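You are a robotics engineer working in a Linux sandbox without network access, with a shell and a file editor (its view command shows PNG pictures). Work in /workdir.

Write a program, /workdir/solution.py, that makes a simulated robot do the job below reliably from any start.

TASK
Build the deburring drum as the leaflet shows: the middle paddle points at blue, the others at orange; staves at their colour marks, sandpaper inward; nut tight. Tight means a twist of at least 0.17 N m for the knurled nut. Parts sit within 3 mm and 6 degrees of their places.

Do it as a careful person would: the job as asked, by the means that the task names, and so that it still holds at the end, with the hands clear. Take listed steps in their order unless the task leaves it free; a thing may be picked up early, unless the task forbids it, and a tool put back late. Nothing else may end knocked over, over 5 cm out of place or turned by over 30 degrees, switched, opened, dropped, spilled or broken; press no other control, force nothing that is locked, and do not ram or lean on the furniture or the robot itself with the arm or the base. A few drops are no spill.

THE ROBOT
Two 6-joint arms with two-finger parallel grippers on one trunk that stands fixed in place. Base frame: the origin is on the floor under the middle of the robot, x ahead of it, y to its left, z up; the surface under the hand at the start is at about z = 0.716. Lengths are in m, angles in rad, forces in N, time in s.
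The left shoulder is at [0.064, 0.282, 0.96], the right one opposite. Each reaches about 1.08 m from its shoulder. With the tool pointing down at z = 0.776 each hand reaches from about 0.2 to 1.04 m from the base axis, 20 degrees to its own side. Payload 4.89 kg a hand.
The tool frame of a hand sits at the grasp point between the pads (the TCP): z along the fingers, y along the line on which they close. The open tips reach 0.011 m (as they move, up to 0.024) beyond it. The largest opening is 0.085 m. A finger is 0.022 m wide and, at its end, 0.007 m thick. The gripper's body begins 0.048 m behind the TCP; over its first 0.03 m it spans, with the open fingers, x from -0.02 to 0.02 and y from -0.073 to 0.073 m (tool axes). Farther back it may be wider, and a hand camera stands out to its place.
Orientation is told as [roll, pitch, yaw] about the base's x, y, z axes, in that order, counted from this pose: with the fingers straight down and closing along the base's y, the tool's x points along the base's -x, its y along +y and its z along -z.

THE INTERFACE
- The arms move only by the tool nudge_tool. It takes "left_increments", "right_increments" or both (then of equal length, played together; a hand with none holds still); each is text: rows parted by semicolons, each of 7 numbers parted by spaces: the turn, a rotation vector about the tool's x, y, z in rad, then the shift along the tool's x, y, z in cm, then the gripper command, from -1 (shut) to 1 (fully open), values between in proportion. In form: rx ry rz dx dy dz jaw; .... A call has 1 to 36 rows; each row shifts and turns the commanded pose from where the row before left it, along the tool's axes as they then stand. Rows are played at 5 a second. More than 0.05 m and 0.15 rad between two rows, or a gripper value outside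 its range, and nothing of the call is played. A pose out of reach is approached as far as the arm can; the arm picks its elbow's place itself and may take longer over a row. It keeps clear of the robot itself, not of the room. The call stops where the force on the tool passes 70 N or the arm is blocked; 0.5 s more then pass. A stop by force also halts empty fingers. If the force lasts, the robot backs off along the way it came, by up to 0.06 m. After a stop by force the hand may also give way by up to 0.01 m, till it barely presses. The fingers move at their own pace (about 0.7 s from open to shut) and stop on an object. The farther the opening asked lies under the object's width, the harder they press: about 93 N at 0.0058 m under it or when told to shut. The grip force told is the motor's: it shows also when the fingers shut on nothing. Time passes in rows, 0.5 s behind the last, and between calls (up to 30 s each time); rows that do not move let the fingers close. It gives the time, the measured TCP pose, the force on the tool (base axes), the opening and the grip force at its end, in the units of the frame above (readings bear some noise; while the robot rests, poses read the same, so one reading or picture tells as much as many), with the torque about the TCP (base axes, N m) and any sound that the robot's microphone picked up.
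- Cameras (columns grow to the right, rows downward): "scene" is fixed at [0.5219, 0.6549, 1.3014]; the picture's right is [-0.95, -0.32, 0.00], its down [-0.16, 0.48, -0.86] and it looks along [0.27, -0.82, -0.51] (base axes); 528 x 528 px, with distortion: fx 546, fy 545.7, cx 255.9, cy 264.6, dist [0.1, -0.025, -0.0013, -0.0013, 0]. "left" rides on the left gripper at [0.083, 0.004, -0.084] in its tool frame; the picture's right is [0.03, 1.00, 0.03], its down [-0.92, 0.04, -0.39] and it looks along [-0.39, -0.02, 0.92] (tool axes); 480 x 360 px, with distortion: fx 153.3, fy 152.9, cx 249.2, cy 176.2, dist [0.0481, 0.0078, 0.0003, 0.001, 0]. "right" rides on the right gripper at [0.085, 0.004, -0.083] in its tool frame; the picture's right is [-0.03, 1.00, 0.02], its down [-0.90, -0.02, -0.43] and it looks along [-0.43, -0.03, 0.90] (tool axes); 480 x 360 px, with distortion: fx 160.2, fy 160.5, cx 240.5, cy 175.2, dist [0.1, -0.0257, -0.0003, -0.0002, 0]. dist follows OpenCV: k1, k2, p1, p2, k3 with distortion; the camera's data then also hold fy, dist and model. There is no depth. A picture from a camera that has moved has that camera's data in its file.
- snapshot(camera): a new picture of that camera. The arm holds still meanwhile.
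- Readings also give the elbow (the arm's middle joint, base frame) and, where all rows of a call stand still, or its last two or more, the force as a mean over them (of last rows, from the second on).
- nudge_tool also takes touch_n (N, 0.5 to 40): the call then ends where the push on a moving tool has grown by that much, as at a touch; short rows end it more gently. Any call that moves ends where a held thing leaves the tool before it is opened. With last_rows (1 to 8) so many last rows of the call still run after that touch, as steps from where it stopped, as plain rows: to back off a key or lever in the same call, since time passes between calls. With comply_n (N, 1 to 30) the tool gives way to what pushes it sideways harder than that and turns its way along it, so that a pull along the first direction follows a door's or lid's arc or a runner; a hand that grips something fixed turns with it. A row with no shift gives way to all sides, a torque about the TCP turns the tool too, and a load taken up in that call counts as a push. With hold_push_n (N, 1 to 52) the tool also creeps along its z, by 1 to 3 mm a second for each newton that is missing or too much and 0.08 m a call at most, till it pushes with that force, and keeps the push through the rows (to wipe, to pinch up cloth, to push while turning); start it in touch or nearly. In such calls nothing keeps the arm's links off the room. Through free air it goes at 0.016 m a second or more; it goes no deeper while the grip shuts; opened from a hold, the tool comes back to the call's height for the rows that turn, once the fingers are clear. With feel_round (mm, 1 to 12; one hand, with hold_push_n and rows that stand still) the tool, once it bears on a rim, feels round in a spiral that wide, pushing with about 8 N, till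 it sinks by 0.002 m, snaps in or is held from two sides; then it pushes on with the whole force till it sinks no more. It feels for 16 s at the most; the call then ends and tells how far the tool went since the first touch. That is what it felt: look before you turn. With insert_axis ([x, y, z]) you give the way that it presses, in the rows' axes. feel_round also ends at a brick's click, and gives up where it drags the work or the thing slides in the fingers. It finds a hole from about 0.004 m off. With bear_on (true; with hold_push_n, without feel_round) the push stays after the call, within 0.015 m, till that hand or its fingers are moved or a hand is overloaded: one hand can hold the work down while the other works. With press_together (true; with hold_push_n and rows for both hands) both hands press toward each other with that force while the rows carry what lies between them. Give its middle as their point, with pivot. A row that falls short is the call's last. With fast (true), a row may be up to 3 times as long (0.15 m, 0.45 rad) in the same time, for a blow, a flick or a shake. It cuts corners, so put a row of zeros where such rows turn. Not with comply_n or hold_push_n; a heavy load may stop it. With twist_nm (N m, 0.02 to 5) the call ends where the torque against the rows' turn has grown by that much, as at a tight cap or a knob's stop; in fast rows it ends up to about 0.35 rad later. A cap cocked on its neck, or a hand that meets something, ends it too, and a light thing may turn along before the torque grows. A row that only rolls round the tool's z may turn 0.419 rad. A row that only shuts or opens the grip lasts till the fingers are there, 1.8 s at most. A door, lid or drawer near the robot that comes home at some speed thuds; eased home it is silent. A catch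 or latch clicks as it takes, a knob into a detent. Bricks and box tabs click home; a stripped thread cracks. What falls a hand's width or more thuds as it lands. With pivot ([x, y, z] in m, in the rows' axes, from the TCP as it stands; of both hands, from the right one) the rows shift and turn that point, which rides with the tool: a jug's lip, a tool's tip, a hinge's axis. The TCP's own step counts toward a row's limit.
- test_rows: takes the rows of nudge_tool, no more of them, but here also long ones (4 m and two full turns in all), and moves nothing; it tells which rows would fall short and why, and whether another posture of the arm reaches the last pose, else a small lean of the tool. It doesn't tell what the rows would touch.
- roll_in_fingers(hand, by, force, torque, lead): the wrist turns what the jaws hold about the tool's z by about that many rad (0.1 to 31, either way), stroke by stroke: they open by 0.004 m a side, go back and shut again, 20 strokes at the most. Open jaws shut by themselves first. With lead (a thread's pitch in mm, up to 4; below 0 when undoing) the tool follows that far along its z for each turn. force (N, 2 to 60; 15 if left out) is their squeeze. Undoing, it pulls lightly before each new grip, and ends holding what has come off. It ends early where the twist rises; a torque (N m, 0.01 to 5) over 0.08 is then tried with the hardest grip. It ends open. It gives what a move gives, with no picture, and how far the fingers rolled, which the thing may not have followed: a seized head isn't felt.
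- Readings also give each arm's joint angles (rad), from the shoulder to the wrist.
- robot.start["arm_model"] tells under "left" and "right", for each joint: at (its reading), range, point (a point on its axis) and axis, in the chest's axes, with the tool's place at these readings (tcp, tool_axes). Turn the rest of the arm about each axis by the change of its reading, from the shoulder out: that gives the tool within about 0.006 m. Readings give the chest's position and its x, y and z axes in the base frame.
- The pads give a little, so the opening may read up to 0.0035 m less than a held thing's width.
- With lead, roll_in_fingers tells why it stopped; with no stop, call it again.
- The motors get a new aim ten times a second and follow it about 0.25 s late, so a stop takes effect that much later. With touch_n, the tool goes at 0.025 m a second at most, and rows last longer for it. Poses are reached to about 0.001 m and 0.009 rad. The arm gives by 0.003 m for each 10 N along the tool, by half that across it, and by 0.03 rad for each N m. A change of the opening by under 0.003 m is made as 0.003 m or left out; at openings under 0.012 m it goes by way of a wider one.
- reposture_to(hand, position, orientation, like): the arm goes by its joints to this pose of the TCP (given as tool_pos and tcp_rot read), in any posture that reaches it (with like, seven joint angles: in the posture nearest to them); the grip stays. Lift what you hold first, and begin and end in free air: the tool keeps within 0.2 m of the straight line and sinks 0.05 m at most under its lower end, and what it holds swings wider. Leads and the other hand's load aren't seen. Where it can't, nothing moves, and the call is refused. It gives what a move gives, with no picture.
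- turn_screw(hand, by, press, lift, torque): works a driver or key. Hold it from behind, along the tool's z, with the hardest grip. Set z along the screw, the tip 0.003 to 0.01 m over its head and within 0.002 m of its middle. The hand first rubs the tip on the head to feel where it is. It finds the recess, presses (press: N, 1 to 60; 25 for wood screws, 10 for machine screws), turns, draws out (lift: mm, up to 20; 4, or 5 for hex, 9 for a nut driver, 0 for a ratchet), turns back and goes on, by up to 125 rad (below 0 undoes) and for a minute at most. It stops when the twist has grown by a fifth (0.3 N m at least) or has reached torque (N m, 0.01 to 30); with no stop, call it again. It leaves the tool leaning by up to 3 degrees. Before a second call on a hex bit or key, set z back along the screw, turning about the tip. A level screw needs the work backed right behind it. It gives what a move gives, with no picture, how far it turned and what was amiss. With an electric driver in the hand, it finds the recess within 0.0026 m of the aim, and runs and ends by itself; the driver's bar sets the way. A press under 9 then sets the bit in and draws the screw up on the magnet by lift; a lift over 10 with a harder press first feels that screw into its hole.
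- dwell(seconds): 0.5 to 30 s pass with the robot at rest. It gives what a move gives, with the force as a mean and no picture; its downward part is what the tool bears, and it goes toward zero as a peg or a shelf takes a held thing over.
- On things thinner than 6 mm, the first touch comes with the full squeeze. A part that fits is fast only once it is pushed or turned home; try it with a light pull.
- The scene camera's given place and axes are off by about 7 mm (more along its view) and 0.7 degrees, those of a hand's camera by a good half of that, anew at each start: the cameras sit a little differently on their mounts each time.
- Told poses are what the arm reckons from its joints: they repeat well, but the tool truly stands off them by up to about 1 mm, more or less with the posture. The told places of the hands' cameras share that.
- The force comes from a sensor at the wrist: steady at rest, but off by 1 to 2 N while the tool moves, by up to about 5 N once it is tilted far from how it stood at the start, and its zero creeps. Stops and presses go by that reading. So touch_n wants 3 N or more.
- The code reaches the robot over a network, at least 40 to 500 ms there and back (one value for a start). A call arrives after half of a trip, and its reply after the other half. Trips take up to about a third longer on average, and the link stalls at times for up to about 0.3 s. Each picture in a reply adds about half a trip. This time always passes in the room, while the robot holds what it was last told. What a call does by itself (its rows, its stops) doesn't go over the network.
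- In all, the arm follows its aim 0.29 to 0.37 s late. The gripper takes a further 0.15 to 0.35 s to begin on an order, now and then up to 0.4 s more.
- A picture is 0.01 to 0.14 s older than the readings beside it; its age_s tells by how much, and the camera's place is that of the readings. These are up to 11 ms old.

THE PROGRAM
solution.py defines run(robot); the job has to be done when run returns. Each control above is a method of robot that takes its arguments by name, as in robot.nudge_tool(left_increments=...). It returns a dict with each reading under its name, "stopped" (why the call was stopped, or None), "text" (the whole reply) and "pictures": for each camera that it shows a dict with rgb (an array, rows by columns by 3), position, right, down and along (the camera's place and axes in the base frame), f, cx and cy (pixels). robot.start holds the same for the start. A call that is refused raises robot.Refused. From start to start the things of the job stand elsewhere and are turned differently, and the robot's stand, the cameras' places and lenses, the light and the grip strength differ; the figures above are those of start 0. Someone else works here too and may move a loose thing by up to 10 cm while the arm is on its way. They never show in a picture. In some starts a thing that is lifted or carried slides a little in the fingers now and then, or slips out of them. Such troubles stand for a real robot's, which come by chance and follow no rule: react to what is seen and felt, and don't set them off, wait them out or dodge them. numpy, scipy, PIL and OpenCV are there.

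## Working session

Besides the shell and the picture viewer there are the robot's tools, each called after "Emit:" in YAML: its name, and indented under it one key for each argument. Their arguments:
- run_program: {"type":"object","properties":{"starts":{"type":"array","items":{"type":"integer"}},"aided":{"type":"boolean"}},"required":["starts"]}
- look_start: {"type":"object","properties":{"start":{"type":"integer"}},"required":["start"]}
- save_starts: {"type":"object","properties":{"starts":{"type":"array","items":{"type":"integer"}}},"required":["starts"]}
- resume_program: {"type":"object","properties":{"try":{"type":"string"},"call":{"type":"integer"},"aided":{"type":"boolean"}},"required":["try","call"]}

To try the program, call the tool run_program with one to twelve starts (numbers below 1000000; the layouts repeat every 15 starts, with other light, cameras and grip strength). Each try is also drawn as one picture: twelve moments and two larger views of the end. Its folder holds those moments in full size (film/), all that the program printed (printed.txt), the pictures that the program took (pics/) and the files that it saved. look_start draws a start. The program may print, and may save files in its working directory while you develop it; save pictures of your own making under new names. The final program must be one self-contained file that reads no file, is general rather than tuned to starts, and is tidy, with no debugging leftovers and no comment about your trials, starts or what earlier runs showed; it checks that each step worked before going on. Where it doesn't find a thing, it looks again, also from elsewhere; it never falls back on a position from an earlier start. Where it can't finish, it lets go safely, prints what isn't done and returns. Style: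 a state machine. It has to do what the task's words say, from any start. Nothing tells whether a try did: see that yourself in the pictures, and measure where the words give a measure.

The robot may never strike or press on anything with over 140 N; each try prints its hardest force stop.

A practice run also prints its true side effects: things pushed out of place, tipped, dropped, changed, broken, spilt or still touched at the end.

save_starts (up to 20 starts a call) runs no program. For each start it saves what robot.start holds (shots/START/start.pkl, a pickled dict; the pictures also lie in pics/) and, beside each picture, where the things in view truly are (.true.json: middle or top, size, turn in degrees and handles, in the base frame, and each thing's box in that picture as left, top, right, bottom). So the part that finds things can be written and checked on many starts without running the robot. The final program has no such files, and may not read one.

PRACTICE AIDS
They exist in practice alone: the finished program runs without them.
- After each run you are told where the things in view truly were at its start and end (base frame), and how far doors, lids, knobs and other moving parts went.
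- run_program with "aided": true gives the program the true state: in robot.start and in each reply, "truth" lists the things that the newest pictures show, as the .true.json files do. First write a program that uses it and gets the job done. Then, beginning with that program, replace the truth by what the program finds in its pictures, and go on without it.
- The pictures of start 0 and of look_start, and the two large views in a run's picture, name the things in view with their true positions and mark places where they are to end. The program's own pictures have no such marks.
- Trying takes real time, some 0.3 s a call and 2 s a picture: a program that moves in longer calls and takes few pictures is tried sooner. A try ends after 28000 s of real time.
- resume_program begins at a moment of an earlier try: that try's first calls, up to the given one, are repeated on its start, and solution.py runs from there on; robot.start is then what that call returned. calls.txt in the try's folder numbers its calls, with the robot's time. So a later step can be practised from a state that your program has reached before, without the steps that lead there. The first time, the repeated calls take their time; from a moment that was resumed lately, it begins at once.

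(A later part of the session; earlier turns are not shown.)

```bash
cd /workdir && ls && wc -l src/*.py && cat build.sh && cat src/a_geom.py src/b_hand.py src/c_view.py src/d_shapes.py
```

```text
build.sh
dev
pics
runs
shots
showtruth.py
solution.py
src
start0
summ.py
v
  160 src/a_geom.py
   47 src/b_hand.py
  102 src/c_view.py
  164 src/d_shapes.py
  225 src/e_vision.py
   88 src/f_terrain.py
  184 src/g_arm.py
  142 src/h_bench.py
  217 src/i_plan.py
  364 src/j_job.py
 1693 total
#!/bin/bash
# ./build.sh dev -> with recorder; ./build.sh -> final
cd /workdir
if [ "$1" = dev ]; then cat src/*.py dev/rec.py > solution.py; else cat src/*.py | grep -v '#DBG' > solution.py; fi
python -m py_compile solution.py && rm -rf __pycache__ && wc -l solution.py
"""Builds the deburring drum with two arms and their hand cameras.

Lengths are in metres unless a name says mm; a pose is a 4 x 4 matrix in the base frame.
"""
import copy
import dataclasses
import enum
import functools
import itertools

import cv2
import numpy as np
from scipy.optimize import linear_sum_assignment
from scipy.spatial.transform import Rotation, Slerp

MM = 0.001
DEG = np.pi / 180
UP = np.array([0.0, 0.0, 1.0])
SIDES = ("left", "right")


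class Trouble(Exception):
    """A step did not work; the state machine looks again and retries."""


# ---------------------------------------------------------------- geometry

def pose(rotation=np.eye(3), position=(0, 0, 0)):
    rotation, position = np.asarray(rotation, float), np.asarray(position, float)
    out = np.zeros(np.broadcast_shapes(rotation.shape[:-2], position.shape[:-1]) + (4, 4))
    out[..., :3, :3], out[..., :3, 3], out[..., 3, 3] = rotation, position, 1
    return out


def vector(x=0.0, y=0.0, z=0.0):
    return np.stack(np.broadcast_arrays(x, y, z), -1).astype(float)


def shift(x=0.0, y=0.0, z=0.0):
    return pose(position=vector(x, y, z))


def turn(x=0.0, y=0.0, z=0.0):
    """The pose that turns by this rotation vector."""
    v = vector(x, y, z)
    return pose(Rotation.from_rotvec(v.reshape(-1, 3)).as_matrix().reshape(v.shape[:-1] + (3, 3)))


def inverse(p):
    back = np.swapaxes(p[..., :3, :3], -1, -2)
    return pose(back, -(back @ p[..., :3, 3:])[..., 0])


def spun(p, yaw):
    """A pose turned about the upright through its origin."""
    return shift(*p[:3, 3]) @ turn(z=yaw) @ pose(p[:3, :3])


def carry(p, points):
    """Points given in the frame of pose p, in the frame that p is given in."""
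    return points @ np.swapaxes(p[..., :3, :3], -1, -2) + p[..., None, :3, 3]


def rotvec(p):
    return Rotation.from_matrix(p[..., :3, :3]).as_rotvec()


def length(v):
    return np.linalg.norm(v, axis=-1)


def unit(v):
    return v / np.maximum(length(v), 1e-12)[..., None]


def dot(a, b):
    return (a * b).sum(-1)


def wrap(angle, period=2 * np.pi):
    return (angle + period / 2) % period - period / 2


def yaw_of(p):
    return np.arctan2(p[..., 1, 0], p[..., 0, 0])


def grid(*axes):
    """Every combination of the values on the axes, as one flat array for each axis."""
    return [a.ravel() for a in np.meshgrid(*axes, indexing="ij")]


FINGERS_DOWN = turn(y=np.pi)


def leaning(yaw, lean):
    """A hand with level jaws; a lean above 0 tips it over toward `yaw` with the camera on top."""
    return turn(z=yaw) @ turn(y=lean) @ FINGERS_DOWN


# -------------------------------------------------------------- kinematics

class Linkage:
    """Closed-form kinematics of one arm in the posture family that it starts in.

    A posture is (heading, radius and height of the wrist, pitch, swing, roll).
    """

    def __init__(self, start, side):
        model = start["arm_model"][side]
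        points, axes = np.array(model["point"]), np.array(model["axis"])
        self.root = np.array(start["chest position"]) + points[0] @ np.array(start["chest axes"])
        self.span = length(np.cross(points[[3, 4]] - points[[1, 3]], axes[1])).sum()
        self.offset = (points[5] - points[0]) @ axes[1]
        self.neck = abs((points[6] - points[5]) @ axes[5])
        self.hand = abs((model["tcp"] - points[5]) @ axes[6])
        self.most_roll = model["range"][6][1]

    @staticmethod
    def _plane(heading):
        return vector(np.cos(heading), np.sin(heading)), vector(-np.sin(heading), np.cos(heading))

    def posture(self, tool):
        x, y, z = tool[..., :3, 0], tool[..., :3, 1], tool[..., :3, 2]
        centre = tool[..., :3, 3] - self.hand * z - self.root
        skew = np.arcsin(np.clip(self.offset / length(centre[..., :2]), -1, 1))
        heading = np.arctan2(centre[..., 1], centre[..., 0]) - skew
        out, across = self._plane(heading)
        neck = unit(np.cross(z, across))
        wrist = centre - self.neck * neck
        return np.stack([heading, dot(wrist, out), wrist[..., 2],
                         np.arctan2(neck[..., 2], dot(neck, out)),
                         np.arcsin(np.clip(dot(z, across), -1, 1)),
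                         np.arctan2(-dot(y, neck), -dot(x, neck))], -1)

    def _wrist(self, posture):
        heading, radius, height, pitch = np.moveaxis(posture[..., :4, None], -2, 0)
        out, across = self._plane(heading[..., 0])
        wrist = self.root + radius * out + self.offset * across + height * UP
        return wrist, np.cos(pitch) * out + np.sin(pitch) * UP, across

    def tool(self, posture):
        wrist, neck, across = self._wrist(posture)
        swing, roll = posture[..., 4:5], posture[..., 5:6]
        z = np.cos(swing) * np.cross(across, neck) + np.sin(swing) * across
        x = np.sin(roll) * np.cross(z, neck) - np.cos(roll) * neck
        return pose(np.stack([x, np.cross(z, x), z], -1), wrist + self.neck * neck + self.hand * z)

    def knuckles(self, posture):
        """Middles of the round housings of the wrist joints."""
        wrist, neck, across = self._wrist(posture)
        return np.stack([wrist + self.neck * neck, wrist, wrist - self.offset / 2 * across,
                         wrist - self.offset * across], -2)

    def slack(self, posture):
        """How far the arm is from being stretched out; below 0 where the posture won't do."""
        slack = self.span - 0.006 - np.hypot(posture[..., 1], posture[..., 2])
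        fine = ((posture[..., 1] > 0.25) & (posture[..., 3] > -0.9) & (posture[..., 3] < 1.5)
                & (abs(posture[..., 4]) < 1.15) & (abs(posture[..., 5]) < self.most_roll - 0.08))
        return np.where(fine, slack, -1.0)


# ---------------------------------------------------------------- the hand

WIDEST = 0.085
HALF_PAD = 0.011


def fingertip(gap):
    """How far the fingertips reach beyond the TCP at this opening."""
    return np.sqrt(0.0575 ** 2 - (gap / 2 - 0.0055) ** 2) - 0.033


def loft(*sections):
    """The corners of a block through two sections (z, x from, x to, y from, y to), in mm."""
    return MM * np.array([[[(x, y, z) for y in ys] for x in (x0, x1)] for z, x0, x1, *ys in sections])


def finger_blocks(gap):
    """Fingers, their links and the palm as blocks in the tool frame."""
    tip, half = fingertip(gap) / MM, gap / 2 / MM
    finger = [loft((tip, -11, 11, half, half + 7.5), (tip - 38, -11, 11, half, half + 13)),
              loft((tip - 35, -14, 14, half, half + 26), (-62, -14, 14, 25, 64 + half / 4)),
              loft((tip - 39, -19.5, 19.5, half, half + 14), (-62, -19.5, 19.5, 6, 22 + half / 3))]
    palm = loft((-48, -20, 20, -30, 30), (-78, -20, 20, -62, 62))
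    return finger + [block * (1, -1, 1) for block in finger] + [palm]


def block_skin(block, spacing=0.007):
    """Points all over the surface of a block."""
    counts = [int(length(np.diff(block, axis=a)).max() / spacing) + 2 for a in range(3)]
    share = np.stack(grid(*(np.linspace(0, 1, n) for n in counts)))
    share = share[:, ((share == 0) | (share == 1)).any(0)]
    return np.einsum("in,jn,kn,ijkc->nc", *np.stack([1 - share, share], 1), block)


def hand_skin(gap, lens):
    """Points all over the hand and its camera, in the tool frame."""
    x, y, z = lens / MM
    blocks = finger_blocks(gap) + [
        loft((-78, -20, 20, -42, 42), (-102, -32, 32, -38, 38)),
        loft((-82, -58, -36, -20, 20), (-121, -58, -36, -20, 20)),
        loft((z + 4, -12 + x, 17 + x, y - 16, y + 16), (z - 30, x - 10, x + 23, y - 16, y + 16)),
        loft((z - 10, x - 12, x, -4, 4), (-121, 30, 45, -4, 4))]
    angle, back = grid(np.arange(0, 360, 12) * DEG, np.arange(0.102, 0.24, 0.012))
    barrel = vector(0.04 * np.cos(angle), 0.04 * np.sin(angle), -back)
    return np.vstack([block_skin(block) for block in blocks] + [barrel])


# ---------------------------------------------------------------- pictures

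TOLD_HEIGHT = 0.716
BENCH_AHEAD = vector(*grid(np.arange(0.66, 1.0, 0.01), np.arange(-0.7, 0.7, 0.01)), TOLD_HEIGHT)


class Camera:
    """What is known of one hand camera: its place on the hand and the error in that place."""

    def __init__(self, picture, tool):
        self.mount = inverse(tool) @ self.told_pose(picture)
        self.error, self.bloom = np.eye(4), 0.0

    @staticmethod
    def told_pose(picture):
        axes = np.transpose([picture["right"], picture["down"], picture["along"]])
        return pose(Rotation.from_matrix(axes).as_matrix(), picture["position"])


class View:
    """One picture of a hand camera; `sag` is how far the arm stood off its told pose."""

    def __init__(self, picture, camera, gap):
        self.camera, self.told = camera, camera.told_pose(picture)
        self.tool, self.sag = self.told @ inverse(camera.mount), np.eye(4)
        self.focal = np.array([picture["f"], picture.get("fy", picture["f"])])
        self.middle = np.array([picture["cx"], picture["cy"]])
        self.distortion = np.array(picture.get("dist", np.zeros(5)), float)
        self.rgb = cv2.GaussianBlur(np.asarray(picture["rgb"], np.float32), (0, 0), 0.5)
        self.free = self._beside_fingers(gap)

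    @property
    def pose(self):
        return self.told @ self.camera.error @ self.sag

    @property
    def eye(self):
        return self.pose[:3, 3]

    def moved(self, motion):
        """What the camera's place would be after this motion of the hand."""
        view = copy.copy(self)
        view.told, view.tool = motion @ self.told, motion @ self.tool
        return view

    def project(self, points):
        """Pixels of points; those far out of view land far outside the picture."""
        where = self.pose
        local = (points - where[:3, 3]) @ where[:3, :3]
        x, y = np.moveaxis(local[..., :2] / np.maximum(local[..., 2:], MM), -1, 0)
        k1, k2, p1, p2, k3 = self.distortion
        r2 = np.minimum(x * x + y * y, 3.2)
        radial = 1 + r2 * (k1 + r2 * (k2 + r2 * k3)) + 2 * np.clip(p1 * y + p2 * x, -0.1, 0.1)
        return np.stack([x * radial + p2 * r2, y * radial + p1 * r2], -1) * self.focal + self.middle

    def paint(self, canvas, points, value):
        """Fills the outline of a convex body into a picture-sized canvas."""
        pixels = np.clip(self.project(points.reshape(-1, 3)), -3000, 3000)
        cv2.fillConvexPoly(canvas, cv2.convexHull(np.round(pixels).astype(np.int32)), value)

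    def _beside_fingers(self, gap):
        free = np.ones(self.rgb.shape[:2], np.float32)
        for block in finger_blocks(gap):
            self.paint(free, carry(self.tool, block), 0)
        return cv2.erode(free, np.ones((5, 5)), borderValue=0)

    def slopes(self):
        return [cv2.Scharr(self.rgb, -1, dx, 1 - dx, scale=1 / 32) for dx in (1, 0)]

    def colours(self):
        """For each colour name, how much each pixel has it, judged against the green bench top."""
        red, green, blue = cv2.split(np.log(cv2.GaussianBlur(self.rgb, (0, 0), 0.6) + 8))
        measures = np.dstack([red - green, blue - green, green])
        pixels = self.project(BENCH_AHEAD[length(BENCH_AHEAD - self.eye) < 0.6])
        ahead = np.vstack([sample(measures, pixels)[sample(self.free, pixels) > 0.9], (-0.2, -0.05, 4.9)])
        greenness = -ahead[:, 0] - ahead[:, 1]
        typical = np.median(ahead[greenness >= np.percentile(greenness, 80) - 0.08], 0)
        warm, cool, shade = cv2.split((measures - typical).astype(np.float32))
        around = np.log(cv2.medianBlur(self.rgb[..., 1].astype(np.uint8), 13) + np.float32(8))
        bench = (ramp(np.hypot(warm, cool), 0.13, 0.09) * ramp(warm + cool, 0.13, 0.07) * ramp(shade, -0.9, -0.6)
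                 * ramp(self.rgb.max(2), 240, 225) * ramp(abs(green - around), 0.2, 0.1))
        dull = ramp(np.hypot(warm - 0.14, cool - 0.05), 0.3, 0.22) * (1 - bench)
        reddish, bluish = ramp(warm, 0.27, 0.4), ramp(cool - warm, 0.17, 0.3) * ramp(cool, 0.1, 0.2)
        return {"bench": bench, "other": 1 - bench, "grey": dull,
                "cream": dull * ramp(shade, 0.05, 0.2), "dark": dull * ramp(shade, 0.35, 0.15),
                "red": reddish, "stave": np.maximum(reddish, bluish)}


def ramp(value, zero, one):
    return np.clip((value - zero) / (one - zero), 0, 1)


def sample(image, pixels, how=cv2.INTER_LINEAR):
    """Values of an image at pixels in an array of any shape; 0 outside the image."""
    flat = pixels.reshape(-1, 2).astype(np.float32)
    rows = np.resize(flat, (len(flat) // 256 + 1, 256, 2))
    values = cv2.remap(image, rows, None, how).reshape((-1,) + image.shape[2:])
    return values[:len(flat)].reshape(pixels.shape[:-1] + image.shape[2:])


# --------------------------------------- the parts, in mm at their middle size

def regular(radius, corners=28):
    """A regular outline with a flat toward +x at this distance from the middle."""
    angle = (np.arange(corners) + 0.5) * 2 * np.pi / corners
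    return radius / np.cos(np.pi / corners) * vector(np.cos(angle), np.sin(angle))


def oblong(x0, x1, y0, y1):
    return vector([x0, x1, x1, x0], [y0, y0, y1, y1])


def around(outline, times):
    return list(carry(turn(z=np.arange(times) * 2 * np.pi / times), outline))


def ring_area(inner, outer, z):
    points = oblong_area(-outer, outer, -outer, outer, z)
    return points[(length(points[:, :2]) >= inner) & (length(points[:, :2]) <= outer)]


def oblong_area(x0, x1, y0, y1, z):
    return vector(*grid(np.linspace(x0, x1, int(x1 - x0) // 2 + 1), np.linspace(y0, y1, int(y1 - y0) // 2 + 1)), z)


def frame_area(half_x, half_y, width):
    points = oblong_area(-half_x - width, half_x + width, -half_y - width, half_y + width, 0)
    return points[(abs(points[:, 0]) > half_x) | (abs(points[:, 1]) > half_y)]


def edge_samples(start, end, faces, spans, sign):
    """Samples along an edge: point, direction, both faces' normals and spans, and contrast."""
    count = max(1, round(length(end - start) / (5 if length(end - start) > 25 else 3.5)))
    return [[MM * (start + (k + 0.5) / count * (end - start)), unit(end - start), *faces,
             *(MM * np.array(spans)), (sign, 0, 0)] for k in range(count)]


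def line_drawing(outline, sign):
    """The edges of a flat mark or a hole; sign is 1 where the inside is brighter, -1 where darker."""
    normal = unit(np.cross(outline[1] - outline[0], outline[2] - outline[1]))
    return [row for a, b in zip(outline, np.roll(outline, -1, 0))
            for row in edge_samples(a, b, (normal, normal), (unit(np.cross(normal, b - a)),) * 2, sign)]


class Prism:
    """An upright convex prism; `bright` says that its top is brighter than what lies around it."""

    def __init__(self, outline, foot, top, bright=False):
        self.corners = MM * np.vstack([outline + foot * UP, outline + top * UP])
        sides = np.roll(outline, -1, 0) - outline
        normals = unit(np.cross(sides, UP))
        self.normals = np.vstack([normals, UP, -UP])
        self.limits = MM * np.r_[dot(normals, outline), top, -foot]
        rise, self.edges = (top - foot) * UP, []
        for k, (corner, side, normal) in enumerate(zip(outline + foot * UP, sides, normals)):
            across = -np.ptp(outline @ normal) * normal
            self.edges += edge_samples(corner + rise, corner + rise + side, (UP, normal), (across, -rise), bright)
            if not bright:
                self.edges += edge_samples(corner, corner + side, (-UP, normal), (across, rise), 0)
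            if len(outline) == 4:
                self.edges += edge_samples(corner, corner + rise, (normal, normals[k - 1]), (side, -sides[k - 1]), 0)


class Kind:
    """The shape and the looks of a kind of part.

    `zones` are areas with the colour that they show when the part rests on the bench;
    `folds` is how many turns about its z leave it the same.
    """

    def __init__(self, name, prisms, marks, zones, folds):
        self.name, self.prisms, self.folds = name, prisms, folds
        self.zones = [(colour, MM * points) for colour, points in zones]
        drawn = [row for outline, sign in marks for row in line_drawing(outline, sign)]
        self.edges = np.array([row for prism in prisms for row in prism.edges] + drawn, float)
        self.corners = np.vstack([prism.corners for prism in prisms])
        self.radius = length(self.corners[:, :2]).max()
        self.symmetries = turn(z=np.arange(folds) * 2 * np.pi / folds)
        self.trial_yaws = [0] if folds == ROUND else np.linspace(-28, 28, 5 + int(self.radius / 0.006)) * DEG


ROUND = 24
SLOT_RADIUS, SLOT_FLOOR, PLATE_TOP, HEX_TOP, SPINDLE_TOP = 45.75, 5, 20, 134, 154.3
RACK_SLOTS = shift(*grid([-38.1 * MM, 38.1 * MM], [-52.2 * MM, 0, 52.2 * MM]), SLOT_FLOOR * MM)
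MARK_AREA = MM * oblong_area(55.4, 55.4, -6, 6, PLATE_TOP)
STAVE_STRIPS = [MM * vector(np.arange(-14, 15, 2), 3, z) for z in (79.5, 59)]

PLATE = Kind("plate", [Prism(regular(61.2, 36), 0, PLATE_TOP, True)], [], [], ROUND)
BASE = Kind(
    "base", PLATE.prisms + [Prism(regular(6, 6), PLATE_TOP, HEX_TOP + 1), Prism(regular(4, 8), HEX_TOP, SPINDLE_TOP)],
    [(outline + PLATE_TOP * UP, -1)
     for outline in around(oblong(42.0, 49.7, -22.7, 22.7), 6) + around(oblong(52.65, 58.1, -9.25, 9.25), 6)],
    [("cream", ring_area(12, 38, 20)), ("other", ring_area(40, 57, 20)), ("bench", ring_area(68, 80, 5))], 6)
PADDLE = Kind(
    "paddle", [Prism(regular(12.4, 18), 0, 21)] + [Prism(o, 0, 10.3) for o in around(oblong(11, 35.1, -1.7, 1.7), 3)],
    [(regular(7.3, 6) + 21 * UP, -1)],
    [("dark", ring_area(5, 11, 17)), ("other", np.vstack(around(oblong_area(18, 33, 0, 0, 6), 3))),
     ("bench", ring_area(20, 44, 3))], 3)
DISC = Kind(
    "end disc", [Prism(regular(61.2, 36), 0, 13, True), Prism(regular(14.4, 6), 13, 27.4)],
    [(regular(6.65, 6) + 27.4 * UP, -1)],
    [("cream", ring_area(20, 38, 13)), ("cream", ring_area(42, 52, 13)), ("bench", ring_area(68, 80, 3))], 6)
BEARING = Kind(
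    "bearing", [Prism(regular(15.8), 0, 9)],
    [(regular(13.45) + 9 * UP, -1), (regular(9.9, 20) + 9 * UP, 1), (regular(7.4, 16) + 9 * UP, -1)],
    [("grey", ring_area(8, 14, 8)), ("bench", ring_area(19, 28, 3))], ROUND)
PULLEY = Kind(
    "pulley", [Prism(regular(25.5), 0, 16)], [(regular(7.2, 6) + 16 * UP, -1)],
    [("red", ring_area(10, 17, 15)), ("red", ring_area(18, 23, 15)), ("bench", ring_area(30, 38, 5))], 6)
NUT = Kind(
    "nut", [Prism(regular(14.7), 0, 14.8)], [(regular(4.4, 12) + 14.8 * UP, -1)],
    [("dark", ring_area(6, 13, 13)), ("bench", ring_area(19, 30, 5))], ROUND)
STAVE = Kind(
    "stave", [Prism(oblong(-21.4, 21.4, -2.85, 2.85), 0, 88)], [], [], 1)
RACK = Kind(
    "rack", [Prism(oblong(-70, 70, -70, 70), 0, 20)], [],
    [("stave", np.vstack(carry(RACK_SLOTS, MM * oblong_area(-18, 18, 0, 0, 80))) / MM),
     ("other", oblong_area(-66, 66, -66, 66, 20)), ("bench", frame_area(78, 78, 12))], 2)


class Thing:
    """A part where it is believed to be: by itself, or seated in the rack or on the base."""

    def __init__(self, kind, where, size, colour=None, holder=None):
        self.kind, self.size, self.colour = kind, size, colour
        self.holder, self.local = holder, where

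    def __str__(self):
        return f"{self.colour} {self.kind.name}" if self.colour else self.kind.name

    @property
    def pose(self):
        return self.local if self.holder is None else self.holder.seat(self.local)

    @property
    def position(self):
        return self.pose[:3, 3]

    def seat(self, local):
        """A pose given on this thing at its middle size, in the base frame."""
        return self.pose @ pose(local[..., :3, :3], self.size * local[..., :3, 3])

    def put(self, where, holder=None):
        self.local, self.holder = where, holder

    def points(self, local):
        return carry(self.pose, self.size * local)

    def bodies(self):
        return [self.points(prism.corners) for prism in self.kind.prisms]

    def hides(self, points, eye):
        """Which of the points this thing hides from the eye."""
        local = carry(inverse(self.pose), np.vstack([points, eye])) / self.size
        points, way = local[:-1], local[-1] - local[:-1]
        hidden = np.zeros(len(points), bool)
        for prism in self.kind.prisms:
            rate = way @ prism.normals.T
            reach = (prism.limits - 0.3 * MM - points @ prism.normals.T) / np.where(rate == 0, 1e-12, rate)
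            enters, leaves = np.where(rate < 0, reach, 0).max(1), np.where(rate >= 0, reach, 1).min(1)
            hidden |= enters < leaves
        return hidden
```

```bash
cd /workdir && cat src/g_arm.py src/j_job.py
```

```text
# ---------------------------------------------------------------- the arms

ROWS_A_CALL = 36
TOUCH = 4.5


def resample(path, shares):
    """Poses at fractional indices of a path."""
    index = np.arange(len(path))
    turns = Slerp(index, Rotation.from_matrix(path[:, :3, :3]))(shares)
    return pose(turns.as_matrix(), np.transpose([np.interp(shares, index, path[:, k, 3]) for k in range(3)]))


def paced(path, step):
    """A path cut into legs of rows; each leg starts and ends gently and fits into one call."""
    path = np.asarray(path)
    moves = inverse(path[:-1]) @ path[1:]
    cost = np.maximum(length(moves[:, :3, 3]) / step, length(rotvec(moves)) / 0.14) + 1e-9
    clock = np.r_[0, np.cumsum(cost)]
    marks = np.linspace(0, clock[-1], int(clock[-1] / (ROWS_A_CALL - 4)) + 2)
    legs = []
    for begin, end in zip(marks, marks[1:]):
        pace = np.r_[0.3, np.ones(int(end - begin) + 1), 0.3] if end - begin > 0.3 else np.ones(1)
        times = begin + (end - begin) * np.cumsum(pace) / pace.sum()
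        legs.append(resample(path, np.interp(times, clock, np.arange(len(path)))))
    return legs


class Arm:
    """One arm: its readings, its commanded pose and the ways in which it moves."""

    def __init__(self, robot, side):
        self.robot, self.side = robot, side
        self.linkage = Linkage(robot.start, side)
        self.read(robot.start)
        self.aim, self.jaws = self.tool, WIDEST
        self.camera = Camera(robot.start["pictures"][side], self.tool)
        self.load = np.zeros((0, 3))
        self.skins = {}
        self.outward = 1 if side == "left" else -1
        self.rest = self.linkage.tool(np.array([0.7 * self.outward, 0.33, 0.33, 0, 0, 0]))

    # Readings and calls

    def read(self, reply):
        angles = Rotation.from_euler("xyz", reply[self.side + "_tcp_rot"])
        self.tool = pose(angles.as_matrix(), reply[self.side + "_tool_pos"]) @ FINGERS_DOWN
        self.gap = reply[self.side + "_grip_width"]
        self.force = np.array(reply[self.side + "_force"])
        self.twist = reply[self.side + "_moment"][2]

    def look(self):
        return View(self.robot.snapshot(camera=self.side)["pictures"][self.side], self.camera, self.gap)

    def play(self, poses, **options):
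        """Moves through the poses in one call. Tells whether a touch or a twist ended it."""
        poses = np.asarray(poses)
        steps = inverse(np.concatenate([self.aim[None], poses[:-1]])) @ poses
        rows = np.c_[rotvec(steps), 100 * steps[:, :3, 3], np.full(len(steps), 2 * self.jaws / WIDEST - 1)]
        options[self.side + "_increments"] = "; ".join(" ".join(f"{v:.6f}" for v in row) for row in rows)
        reply = self.robot.nudge_tool(**options)
        self.read(reply)
        miss = inverse(poses[-1]) @ self.tool
        arrived = length(miss[:3, 3]) < 0.005 and length(rotvec(miss)) < 0.04
        pushed = "hold_push_n" in options
        if reply["stopped"] or pushed or not arrived:
            self.aim = self.tool
        else:
            self.aim = resample(np.stack([poses[-1], self.tool]), [0.25 if len(poses) > 3 else 0])[0]
        touched = "as was asked" in (reply["stopped"] or "")
        if not touched and (reply["stopped"] or not (arrived or pushed)):
            raise Trouble(f"the {self.side} arm did not get there: {reply['stopped'] or 'it fell short'}")
        return touched

    def follow(self, legs, **options):
        """Plays legs of rows, as many in a call as fit."""
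        while legs:
            count = np.searchsorted(np.cumsum([len(leg) for leg in legs]), ROWS_A_CALL, "right")
            if self.play(np.concatenate(legs[:count]), **options):
                return True
            legs = legs[count:]
        return False

    def slide(self, goal, step=0.02, **options):
        """Moves along a straight line."""
        return self.follow(paced([self.aim, goal], step), **options)

    def grip(self, gap):
        gap = min(gap, WIDEST)
        if gap != self.jaws:
            self.jaws = gap
            self.play([self.aim])

    # Keeping clear of things

    def skin(self, gap):
        key = round(gap / 0.002)
        if key not in self.skins:
            self.skins[key] = hand_skin(min(key * 0.002, WIDEST), self.camera.mount[:3, 3])
        return self.skins[key]

    def hull(self, tools, skin):
        """Points on the hand and under the wrist, for each tool pose."""
        underside = np.vstack([regular(0.046, 8) - 0.065 * UP, -0.075 * UP])
        wrist = self.linkage.knuckles(self.linkage.posture(tools))[:, :, None] + underside
        return np.concatenate([carry(tools, skin), wrist.reshape(len(tools), -1, 3)], 1)

    def lift_needed(self, heights, tools, skin):
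        return lift_needed(heights, self.hull(tools, skin))

    def raised(self, terrain, tools, skin):
        """The tool poses, each lifted to where it is well clear of everything."""
        return shift(z=np.maximum(self.lift_needed(terrain.roomy, tools, skin), 0)) @ tools

    def slack(self, tools):
        return self.linkage.slack(self.linkage.posture(tools))

    def within_reach(self, tools):
        """The tool poses, drawn in toward the shoulder where they are too far out."""
        posture = self.linkage.posture(tools)
        farthest = np.sqrt((self.linkage.span - 0.006) ** 2 - posture[:, 2] ** 2)
        most_roll = self.linkage.most_roll - 0.04
        posture[:, 1] = np.minimum(posture[:, 1], farthest)
        posture[:, 5] = np.clip(posture[:, 5], -most_roll, most_roll)
        return self.linkage.tool(posture)

    def direct_way(self, start, goal):
        """Poses from start to goal; a load goes straight and stays as level as the ends allow."""
        ends = self.linkage.posture(np.stack([start, goal]))
        share = np.linspace(0, 1, 70)
        if not len(self.load):
            return self.linkage.tool(np.linspace(*ends, len(share)))
        rough = (ends[1] - ends[0])[[0, 5]].sum()
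        sideways = turn(z=np.pi / 2)
        spin = rough + wrap(yaw_of(goal @ sideways) - yaw_of(start @ sideways) - rough)
        path = turn(z=spin * share) @ resample(np.stack([start, turn(z=-spin) @ goal]), share)
        path[:, :3, 3] = np.linspace(start[:3, 3], goal[:3, 3], len(share))
        return path

    def travel(self, goal, terrain, gap=None):
        """Goes straight up till the hand is clear, across over everything, and feels its way straight down.

        The fingers are set to `gap` before the way down.
        """
        skin = np.vstack([self.skin(self.gap), self.load if gap is None else self.skin(gap)])
        up, down = self.raised(terrain, np.stack([self.aim, goal]), skin)
        path = self.within_reach(self.direct_way(up, down))
        index = np.arange(len(path))
        for _ in range(8):
            lift = self.lift_needed(terrain.roomy, path, skin)
            if lift.max() < MM:
                break
            hump = (lift - 0.005 * abs(index[:, None] - index)).max(1)
            path = self.within_reach(shift(z=np.maximum(hump, 0)) @ path)
        rise, fall = (self.within_reach(resample(np.stack(ends), np.linspace(0, 1, 12)))
                      for ends in ((self.aim, up), (down, goal)))
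        stages = [([self.aim, *rise, path[0]], 0.025), (path, 0.04), ([path[-1], fall[0]], 0.025)]
        self.follow([leg for poses, step in stages for leg in paced(poses, step)])
        if gap is not None:
            self.grip(gap)
        if down[2, 3] > goal[2, 3] and self.follow(paced(fall, 0.005), touch_n=TOUCH):
            raise Trouble(f"the {self.side} hand met something on its way down")

    def viewpoint(self, terrain, target, distance, slant=(0, 0), roll=None):
        """A free pose whose camera sees the target about as asked.

        `slant` is the level part of the direction from the target to the camera.
        """
        bearing, zenith, spin, away = grid(np.arange(12) * 30 * DEG, np.array([3, 17, 31, 45]) * DEG,
                                           np.arange(12) * 30 * DEG, distance * np.array([1, 1.2, 1.5, 1.9]))
        gaze = shift(*target) @ turn(z=bearing) @ turn(y=zenith) @ turn(z=spin) @ shift(z=away)
        tools = gaze @ FINGERS_DOWN @ turn(y=10 * DEG) @ shift(*-self.camera.mount[:3, 3])
        posture = self.linkage.posture(tools)
        roll, weight = (self.linkage.posture(self.aim)[5], 0.05) if roll is None else (roll, 0.4)
        cost = length(gaze[:, :2, 2] - slant) + 0.8 * np.log(away / distance) + weight * abs(posture[:, 5] - roll)
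        order = np.argsort(cost)
        order = order[self.linkage.slack(posture[order]) > 0.005]
        for batch in np.array_split(order, len(order) // 40 + 1):
            clear = batch[self.lift_needed(terrain.roomy, tools[batch], self.skin(self.gap)) < -0.01]
            if len(clear):
                return tools[clear[0]]
        raise Trouble(f"the {self.side} camera can't get a view")


# ------------------------------------------------------------------ the job

class State(enum.Enum):
    SURVEY = enum.auto()
    CALIBRATE = enum.auto()
    FIND = enum.auto()
    READ_STAVES = enum.auto()
    CHOOSE = enum.auto()
    APPROACH = enum.auto()
    GRASP = enum.auto()
    CARRY = enum.auto()
    INSERT = enum.auto()
    TIGHTEN = enum.auto()
    CHECK = enum.auto()
    RECOVER = enum.auto()
    LEAVE = enum.auto()
    DONE = enum.auto()


MOST_TROUBLES = 6
ABOVE_PARTS, ABOVE_STAVES = 0.19, 0.125
LOOKOUTS = [(0.82, 0.13), (0.82, -0.13), (0.75, -0.35), (0.62, -0.1), (0.65, 0.15), (0.8, 0.38)]
SPIRAL = [(0, 0)] + [(radius * np.sin(angle), radius * np.cos(angle)) for radius, count in ((1.1, 6), (2.2, 10), (3.3, 14))
                     for angle in np.arange(count) * 2 * np.pi / count]
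TIGHT, TIGHT_ENOUGH = 0.27, 0.21


def standoff(tool):
    """The pose from which the camera has a clear view of where the fingers are at this pose."""
    return shift(z=0.03) @ tool @ shift(z=-0.03)


class Job:
    """The state machine; each state is a method that returns the next state."""

    def __init__(self, robot):
        self.robot, self.bench = robot, Bench()
        self.arms = [Arm(robot, side) for side in SIDES]
        self.out = set(self.arms)
        self.views = [View(robot.start["pictures"][arm.side], arm.camera, arm.gap) for arm in self.arms]
        self.base = self.planner = self.move = self.hold = None
        self.steps, self.base_sited, self.nut_tight = [], False, False

    def run(self):
        state, troubles = State.SURVEY, 0
        while state is not State.DONE:
            try:
                dbg_state(self, state)  #DBG
                state = getattr(self, state.name.lower())()
            except (Trouble, self.robot.Refused) as trouble:
                print(f"{state.name}: {trouble}")
                dbg("TROUBLE", trouble)  #DBG
                troubles += 1
                if state is State.LEAVE:
                    break
                state = State.RECOVER if troubles < MOST_TROUBLES else State.LEAVE
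        self.report()

    # Helpers

    def use(self, arm):
        """Sends the other arm out of the way."""
        for other in self.out - {arm}:
            other.travel(other.rest, self.bench.terrain(floor=ABOVE_PARTS))
        self.out = {arm}

    def nearest_arm(self, position):
        return min(self.arms, key=lambda arm: length(position - arm.linkage.root) - 0.1 * (arm in self.out))

    def look_at(self, arm, target, distance, slant=(0, 0), roll=None):
        self.use(arm)
        terrain = self.bench.terrain(floor=ABOVE_STAVES if self.base else ABOVE_PARTS)
        arm.travel(arm.viewpoint(terrain, target, distance, slant, roll), terrain)
        self.views.append(arm.look())
        if self.planner is None:
            self.bench.clutter.carve(self.views[-1], [])
        return self.views[-1]

    def open_seats(self):
        """The seats that are still empty, step by step."""
        steps = [[seat for seat in step if seat.part is None] for step in self.steps]
        return [step for step in steps if step]

    def locate(self, thing, view, spread=ON_THE_BENCH):
        """Fits a loose thing to a new view; raises Trouble if it isn't about where it was."""
        before = thing.local
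        share = self.bench.fit(thing, [view], spread=spread)
        if share < 0.7:
            first, thing.local = (share, thing.local), before
            second = self.bench.fit(thing, [view], 0.008, spread) - 0.1, thing.local
            share, thing.local = max(first, second, key=lambda fit: fit[0])
        dbg_fit(self, "locate", view, self.bench.group(thing), share, before)  #DBG
        if share < 0.5:
            thing.local = before
            raise Trouble(f"the {thing} is not where it was")

    def target(self):
        """The tool pose at which the held thing sits in its seat."""
        move = self.move
        return move.seat.pose @ move.left @ inverse(move.taken) @ self.hold

    def take_aim(self):
        """Looks at the held thing and at where it is to go."""
        arm, thing, holder = self.move.arm, self.move.thing, self.move.seat.holder
        view = arm.look()
        thing.put(arm.tool @ inverse(self.hold))
        before = thing.pose  #DBG
        dbg("  carried", thing, _vs_truth(thing), arm.gap)  #DBG
        share = refine([view], [thing], self.bench.things, (2 * MM, 0.3 * MM, 2 * MM, 0, 5 * DEG, 0), arm.tool)  #DBG
        dbg_fit(self, "held", view, [thing], share, before)  #DBG
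        thing.put(before)  #DBG
        if holder:
            if self.in_view(holder, view, np.eye(4)) < 60:
                view = self.peek(holder, view)
            self.locate(holder, view, (2 * MM, 2 * MM, 0.3 * MM, 0, 0, 3 * DEG))

    def in_view(self, holder, view, motion):
        """How much of a holder's outline the camera would see past the held thing after this motion."""
        self.move.thing.put(motion @ view.tool @ inverse(self.hold))
        return len(Outline(view.moved(motion), self.bench.group(holder), self.bench.things).points)

    def peek(self, holder, view):
        """A view of the holder from a little aside, for when the held thing hides it."""
        arm, thing, hover = self.move.arm, self.move.thing, self.move.arm.aim
        asides = shift(*np.vstack([regular(0.07, 12), regular(0.12, 12)]).T) @ shift(z=0.01)
        skin, terrain = np.vstack([arm.skin(arm.gap), arm.load]), self.bench.terrain([thing])
        free = (arm.slack(asides @ hover) > 0) & (arm.lift_needed(terrain.roomy, asides @ hover, skin) < 0)
        arm.slide(max(asides[free], key=lambda aside: self.in_view(holder, view, aside), default=np.eye(4)) @ hover)
        view = arm.look()
        thing.put(arm.tool @ inverse(self.hold))
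        arm.slide(hover)
        return view

    # States

    def survey(self):
        """Finds the base from high above."""
        self.bench.stock, self.base = [], None
        self.bench.carve(self.views)
        for x, y in LOOKOUTS:
            arm = self.arms[y < 0]
            self.look_at(arm, vector(x, y, self.bench.height), 0.38, roll=2.6 * arm.outward)
            self.base = self.bench.spot_base(self.views)
            if self.base:
                self.bench.stock = [self.base]
                return State.CALIBRATE
        raise Trouble("the base is nowhere to be seen")

    def calibrate(self):
        """Looks at the base from all round with both cameras."""
        middle = self.base.position + PLATE_TOP * MM * UP
        for arm in self.arms:
            ahead = unit((middle - arm.linkage.root)[:2])
            aside = arm.outward * ahead @ [[0, 1], [-1, 0]]
            for x, y, distance, slant, roll in (
                    (0, 0.18, 0.34, 0.2 * aside, 2.4), (0, 0, 0.27, 0.55 * aside, 1.3), (0, 0, 0.25, -0.65 * ahead, 0),
                    (0, 0, 0.27, -0.5 * aside - 0.1 * ahead, -1.3), (0, 0, 0.26, 0.1 * ahead, -2.6),
                    (-0.1, 0.2, 0.27, -0.3 * ahead, -1.5)):
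                self.look_at(arm, middle + (x, arm.outward * y, 0), distance, slant, arm.outward * roll)
        self.bench.calibrate_on_base(self.base, self.views)
        self.bench.expect_parts()
        self.steps = leaflet(self.base)
        return State.FIND

    def find(self):
        """Finds the loose parts, with more pictures if some are missing."""
        bench = self.bench
        for x, y in LOOKOUTS:
            top_view = TopView(self.views, bench.height)
            if all([bench.search(thing, top_view) for thing in list(bench.missing)]):
                return State.CHOOSE if self.planner else State.READ_STAVES
            self.look_at(self.arms[y < 0], vector(x, y, bench.height), 0.28)
        raise Trouble("not found: " + ", ".join(map(str, bench.missing)))

    def read_staves(self):
        """Looks at the staves from both sides to tell their colours and sandpaper faces."""
        bench, rack = self.bench, self.bench.all(RACK)[0]
        middle = rack.position + 0.07 * UP
        for slant in ((0, 0.55), (0, -0.55), (0.3, 0.45), (-0.3, -0.45), (-0.3, 0.45), (0.3, -0.45)):
            self.look_at(self.nearest_arm(middle), middle, 0.22, rack.pose[:2, :2] @ slant)
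            sureness = min([bench.read_stave(stave, self.views) for stave in bench.all(STAVE)])
            if sureness > 3 and sum(stave.colour == "blue" for stave in bench.all(STAVE)) == 3:
                bench.calibrate(self.views)
                bench.carve(self.views)
                self.planner = Planner(bench, self.arms)
                return State.CHOOSE
        raise Trouble("the staves' faces can't be told apart")

    def choose(self):
        """Plans the next move in the leaflet's order."""
        self.views, steps = [], self.open_seats()
        if not steps:
            return State.LEAVE
        self.move = self.planner.next_move(steps[0])
        if self.move.cost == np.inf or (steps[0][0].kind is STAVE and not self.base_sited):
            self.base_sited = steps[0][0].kind is not PADDLE
            base_move = self.planner.base_move(self.base, sum(steps, []))
            self.move = base_move if base_move.cost < np.inf else self.move
        if self.move.cost == np.inf:
            raise Trouble(f"there is no way to put the {steps[0][0].name} on")
        return State.APPROACH

    def approach(self):
        """Brings the open hand near the thing and looks where exactly it lies."""
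        move, arm, thing = self.move, self.move.arm, self.move.thing
        self.use(arm)
        arm.travel(standoff(thing.pose @ move.taken @ move.grasp.tool), self.bench.terrain(),
                   move.grasp.width + GAP_TO_TAKE)
        view = arm.look()
        if thing.holder:
            self.locate(thing.holder, view)
        else:
            self.locate(thing, view)
        return State.GRASP

    def grasp(self):
        """Closes the fingers on the thing and measures how it sits in them."""
        move, arm, thing = self.move, self.move.arm, self.move.thing
        planned = move.taken @ move.grasp.tool
        goal = thing.pose @ planned
        if arm.follow(paced([arm.aim, shift(z=0.025) @ goal], 0.005) + paced([shift(z=0.025) @ goal, goal], 0.003),
                      touch_n=TOUCH) and arm.tool[2, 3] > goal[2, 3] + 0.002:
            raise Trouble(f"the fingers met something above the {thing}")
        arm.grip(0)
        dbg("gap", arm.gap / MM, move.grasp.width / MM, arm.force)  #DBG
        if abs(arm.gap - move.grasp.width) > 0.004:
            raise Trouble(f"the fingers did not close on the {thing}")
        off = (inverse(goal) @ arm.tool)[:3, 3] * (1, 0, 1)
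        thing.put(arm.tool @ shift(*-off) @ inverse(planned))
        view, before = arm.look(), thing.pose
        free_yaw = 4 * DEG if thing.kind in (PADDLE, PULLEY) else 0
        spread = (0.5 * MM, 0, 0, 0, 0, 0) if thing.kind is STAVE else (0.6 * MM, 0.6 * MM, 0.3 * MM, 0, 0, free_yaw)
        share = refine([view], self.bench.group(thing), self.bench.things, spread, thing.pose)
        dbg_fit(self, "gripped", view, [thing], share, before)  #DBG
        self.hold = inverse(thing.pose) @ arm.tool
        arm.load = carry(inverse(arm.tool), np.vstack(thing.bodies() + [thing.position]))
        arm.slide(shift(z=0.03) @ arm.aim, 0.006)
        return State.CARRY

    def carry(self):
        """Takes the thing to just above its seat."""
        move, arm = self.move, self.move.arm
        above = 0.1 if move.thing.kind is STAVE else move.thing.size * move.seat.depth + 0.018
        arm.travel(shift(z=above) @ self.target(), self.bench.terrain(self.bench.group(move.thing)))
        self.take_aim()
        return State.INSERT

    def insert(self):
        """Lowers the thing by touch, feeling round for the opening where it catches."""
        move, arm, thing = self.move, self.move.arm, self.move.thing
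        goal, depth = self.target(), thing.size * move.seat.depth
        high = depth + 0.004
        for across in SPIRAL:
            aim = shift(*move.seat.pose[:3, :2] @ across * MM) @ goal
            above = shift(z=high + 0.002) @ aim
            clear = shift(z=max(above[2, 3], arm.aim[2, 3]) - arm.aim[2, 3]) @ arm.aim
            over = shift(z=clear[2, 3] - above[2, 3]) @ above
            arm.follow(paced([arm.aim, clear], 0.003) + paced([clear, over], 0.003))
            heights = [over[2, 3] - aim[2, 3], high + 0.002, max(high - 0.012, 0), np.clip(high - 0.012, 0, 0.006), -0.007]
            stops = shift(z=heights) @ aim
            touched = arm.follow([leg for k, step in enumerate((0.005, 0.0015, 0.004, 0.0012))
                                  for leg in paced(stops[k:k + 2], step)], touch_n=TOUCH)
            high = arm.tool[2, 3] - goal[2, 3]
            dbg("try", np.round(across, 1), "high %.1f" % (high / MM), touched, arm.force)  #DBG
            if high < 0.003 + (0.011 if thing.kind is NUT and move.seat.holder else 0):
                break
        else:
            raise Trouble(f"the {thing} does not go in")
        if thing.kind is NUT and move.seat.holder:
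            return State.TIGHTEN
        return State.CHECK

    def tighten(self):
        """Runs the nut down stroke by stroke, then tightens it while pressing the base onto the bench."""
        arm, width = self.move.arm, self.move.grasp.width
        axis = (arm.tool @ inverse(self.hold))[:3, 3]
        most_roll, firm = arm.linkage.most_roll - 0.15, False
        for stroke in range(24):
            firm = firm or stroke > 10
            pace = 0.08 if firm else 0.3
            room = arm.linkage.posture(arm.aim)[5] + most_roll
            turns = np.r_[np.zeros(6 if firm else 2), np.arange(pace, room, pace)][:ROWS_A_CALL]
            stopped = arm.play(arm.aim @ turn(z=turns), hold_push_n=30 if firm else 5, twist_nm=TIGHT if firm else 0.07)
            dbg("stroke", stroke, firm, stopped, arm.twist, arm.force, (arm.tool[:3, 3] - axis) / MM, REC.last["stopped"])  #DBG
            dbg_look(self, arm)  #DBG
            if stopped and firm:
                self.nut_tight = True
                return State.CHECK
            firm = firm or stopped
            arm.grip(width + GAP_TO_LEAVE)
            upright = shift(*axis[:2], arm.tool[2, 3]) @ leaning(yaw_of(arm.tool) + np.pi, 0)
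            back = most_roll - arm.linkage.posture(upright)[5]
            arm.play(upright @ turn(z=-np.linspace(0, back, int(abs(back) / 0.4) + 2)))
            arm.grip(0)
            if abs(arm.gap - width) > 0.004:
                raise Trouble("the fingers lost the nut")
        raise Trouble("the nut does not get tight")

    def check(self):
        """Lets go and looks whether the thing sits as it should."""
        move, arm, thing, seat = self.move, self.move.arm, self.move.thing, self.move.seat
        arm.grip(move.grasp.width + GAP_TO_LEAVE)
        self.hold, arm.load = None, np.zeros((0, 3))
        thing.put(seat.local @ move.left @ inverse(move.taken), seat.holder)
        seat.part = thing
        arm.slide(shift(z=0.025) @ arm.aim, 0.005)
        arm.slide(arm.within_reach(shift(z=[0.03]) @ arm.aim)[0], 0.01)
        view = arm.look()
        self.locate(seat.holder or thing, view)
        if seat.holder:
            trial = Thing(thing.kind, thing.pose, thing.size)
            scene = [other for other in self.bench.things if other is not thing]
            spread = (MM, MM, MM, 3 * DEG, DEG, DEG) if thing.kind is STAVE else (0.5 * MM, 0.5 * MM, MM, 0, 0, 8 * DEG)
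            share = refine([view], [trial], scene, spread, thing.pose)
            dbg_fit(self, "seated", view, [trial], share, thing.pose)  #DBG
        return State.CHOOSE

    def recover(self):
        """Lets go, backs off and looks again."""
        if self.planner is None:
            return State.SURVEY
        arm, thing, bench = self.move.arm, self.move.thing, self.bench
        if self.hold is not None and abs(arm.gap - self.move.grasp.width) < 0.003 and "left the tool" not in (REC.last["stopped"] or ""):
            return State.LEAVE
        arm.grip(max(arm.gap, self.move.grasp.width + GAP_TO_LEAVE))
        spot = vector(*arm.tool[:2, 3], bench.height)
        if self.hold is not None:
            bench.missing.append(thing)
        self.hold, arm.load, self.views = None, np.zeros((0, 3)), []
        self.look_at(arm, spot, 0.3)
        self.look_at(arm, spot, 0.25, (-0.5, 0))
        if thing.kind is STAVE and thing in bench.missing:
            self.look_at(arm, spot, 0.25, (-0.1, 0.5))
            self.look_at(arm, spot, 0.25, (-0.1, -0.5))
            return State.LEAVE
        for other in [other for other in bench.things if other.holder is None]:
            views = clearest(self.views, other, [])
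            if views and bench.fit(other, views) < 0.5:
                bench.missing.append(other)
        dbg("missing", [str(thing) for thing in bench.missing])  #DBG
        return State.FIND

    def leave(self):
        """Lets go and takes both hands away."""
        for arm in self.out:
            arm.grip(arm.gap + GAP_TO_LEAVE)
            arm.load = np.zeros((0, 3))
        self.use(None)
        return State.DONE

    def report(self):
        undone = [seat.name for step in self.open_seats() for seat in step] + ["tightening"] * (not self.nut_tight)
        if not self.steps:
            print("Not done: nothing is built, because the parts were not found.")
        else:
            print("Not done: " + ", ".join(undone) + "." if undone else "The drum is built and its nut is tight.")


def run(robot):
    robot = record(robot)  #DBG
    Job(robot).run()
    print(' ' * 3000)  #DBG
```

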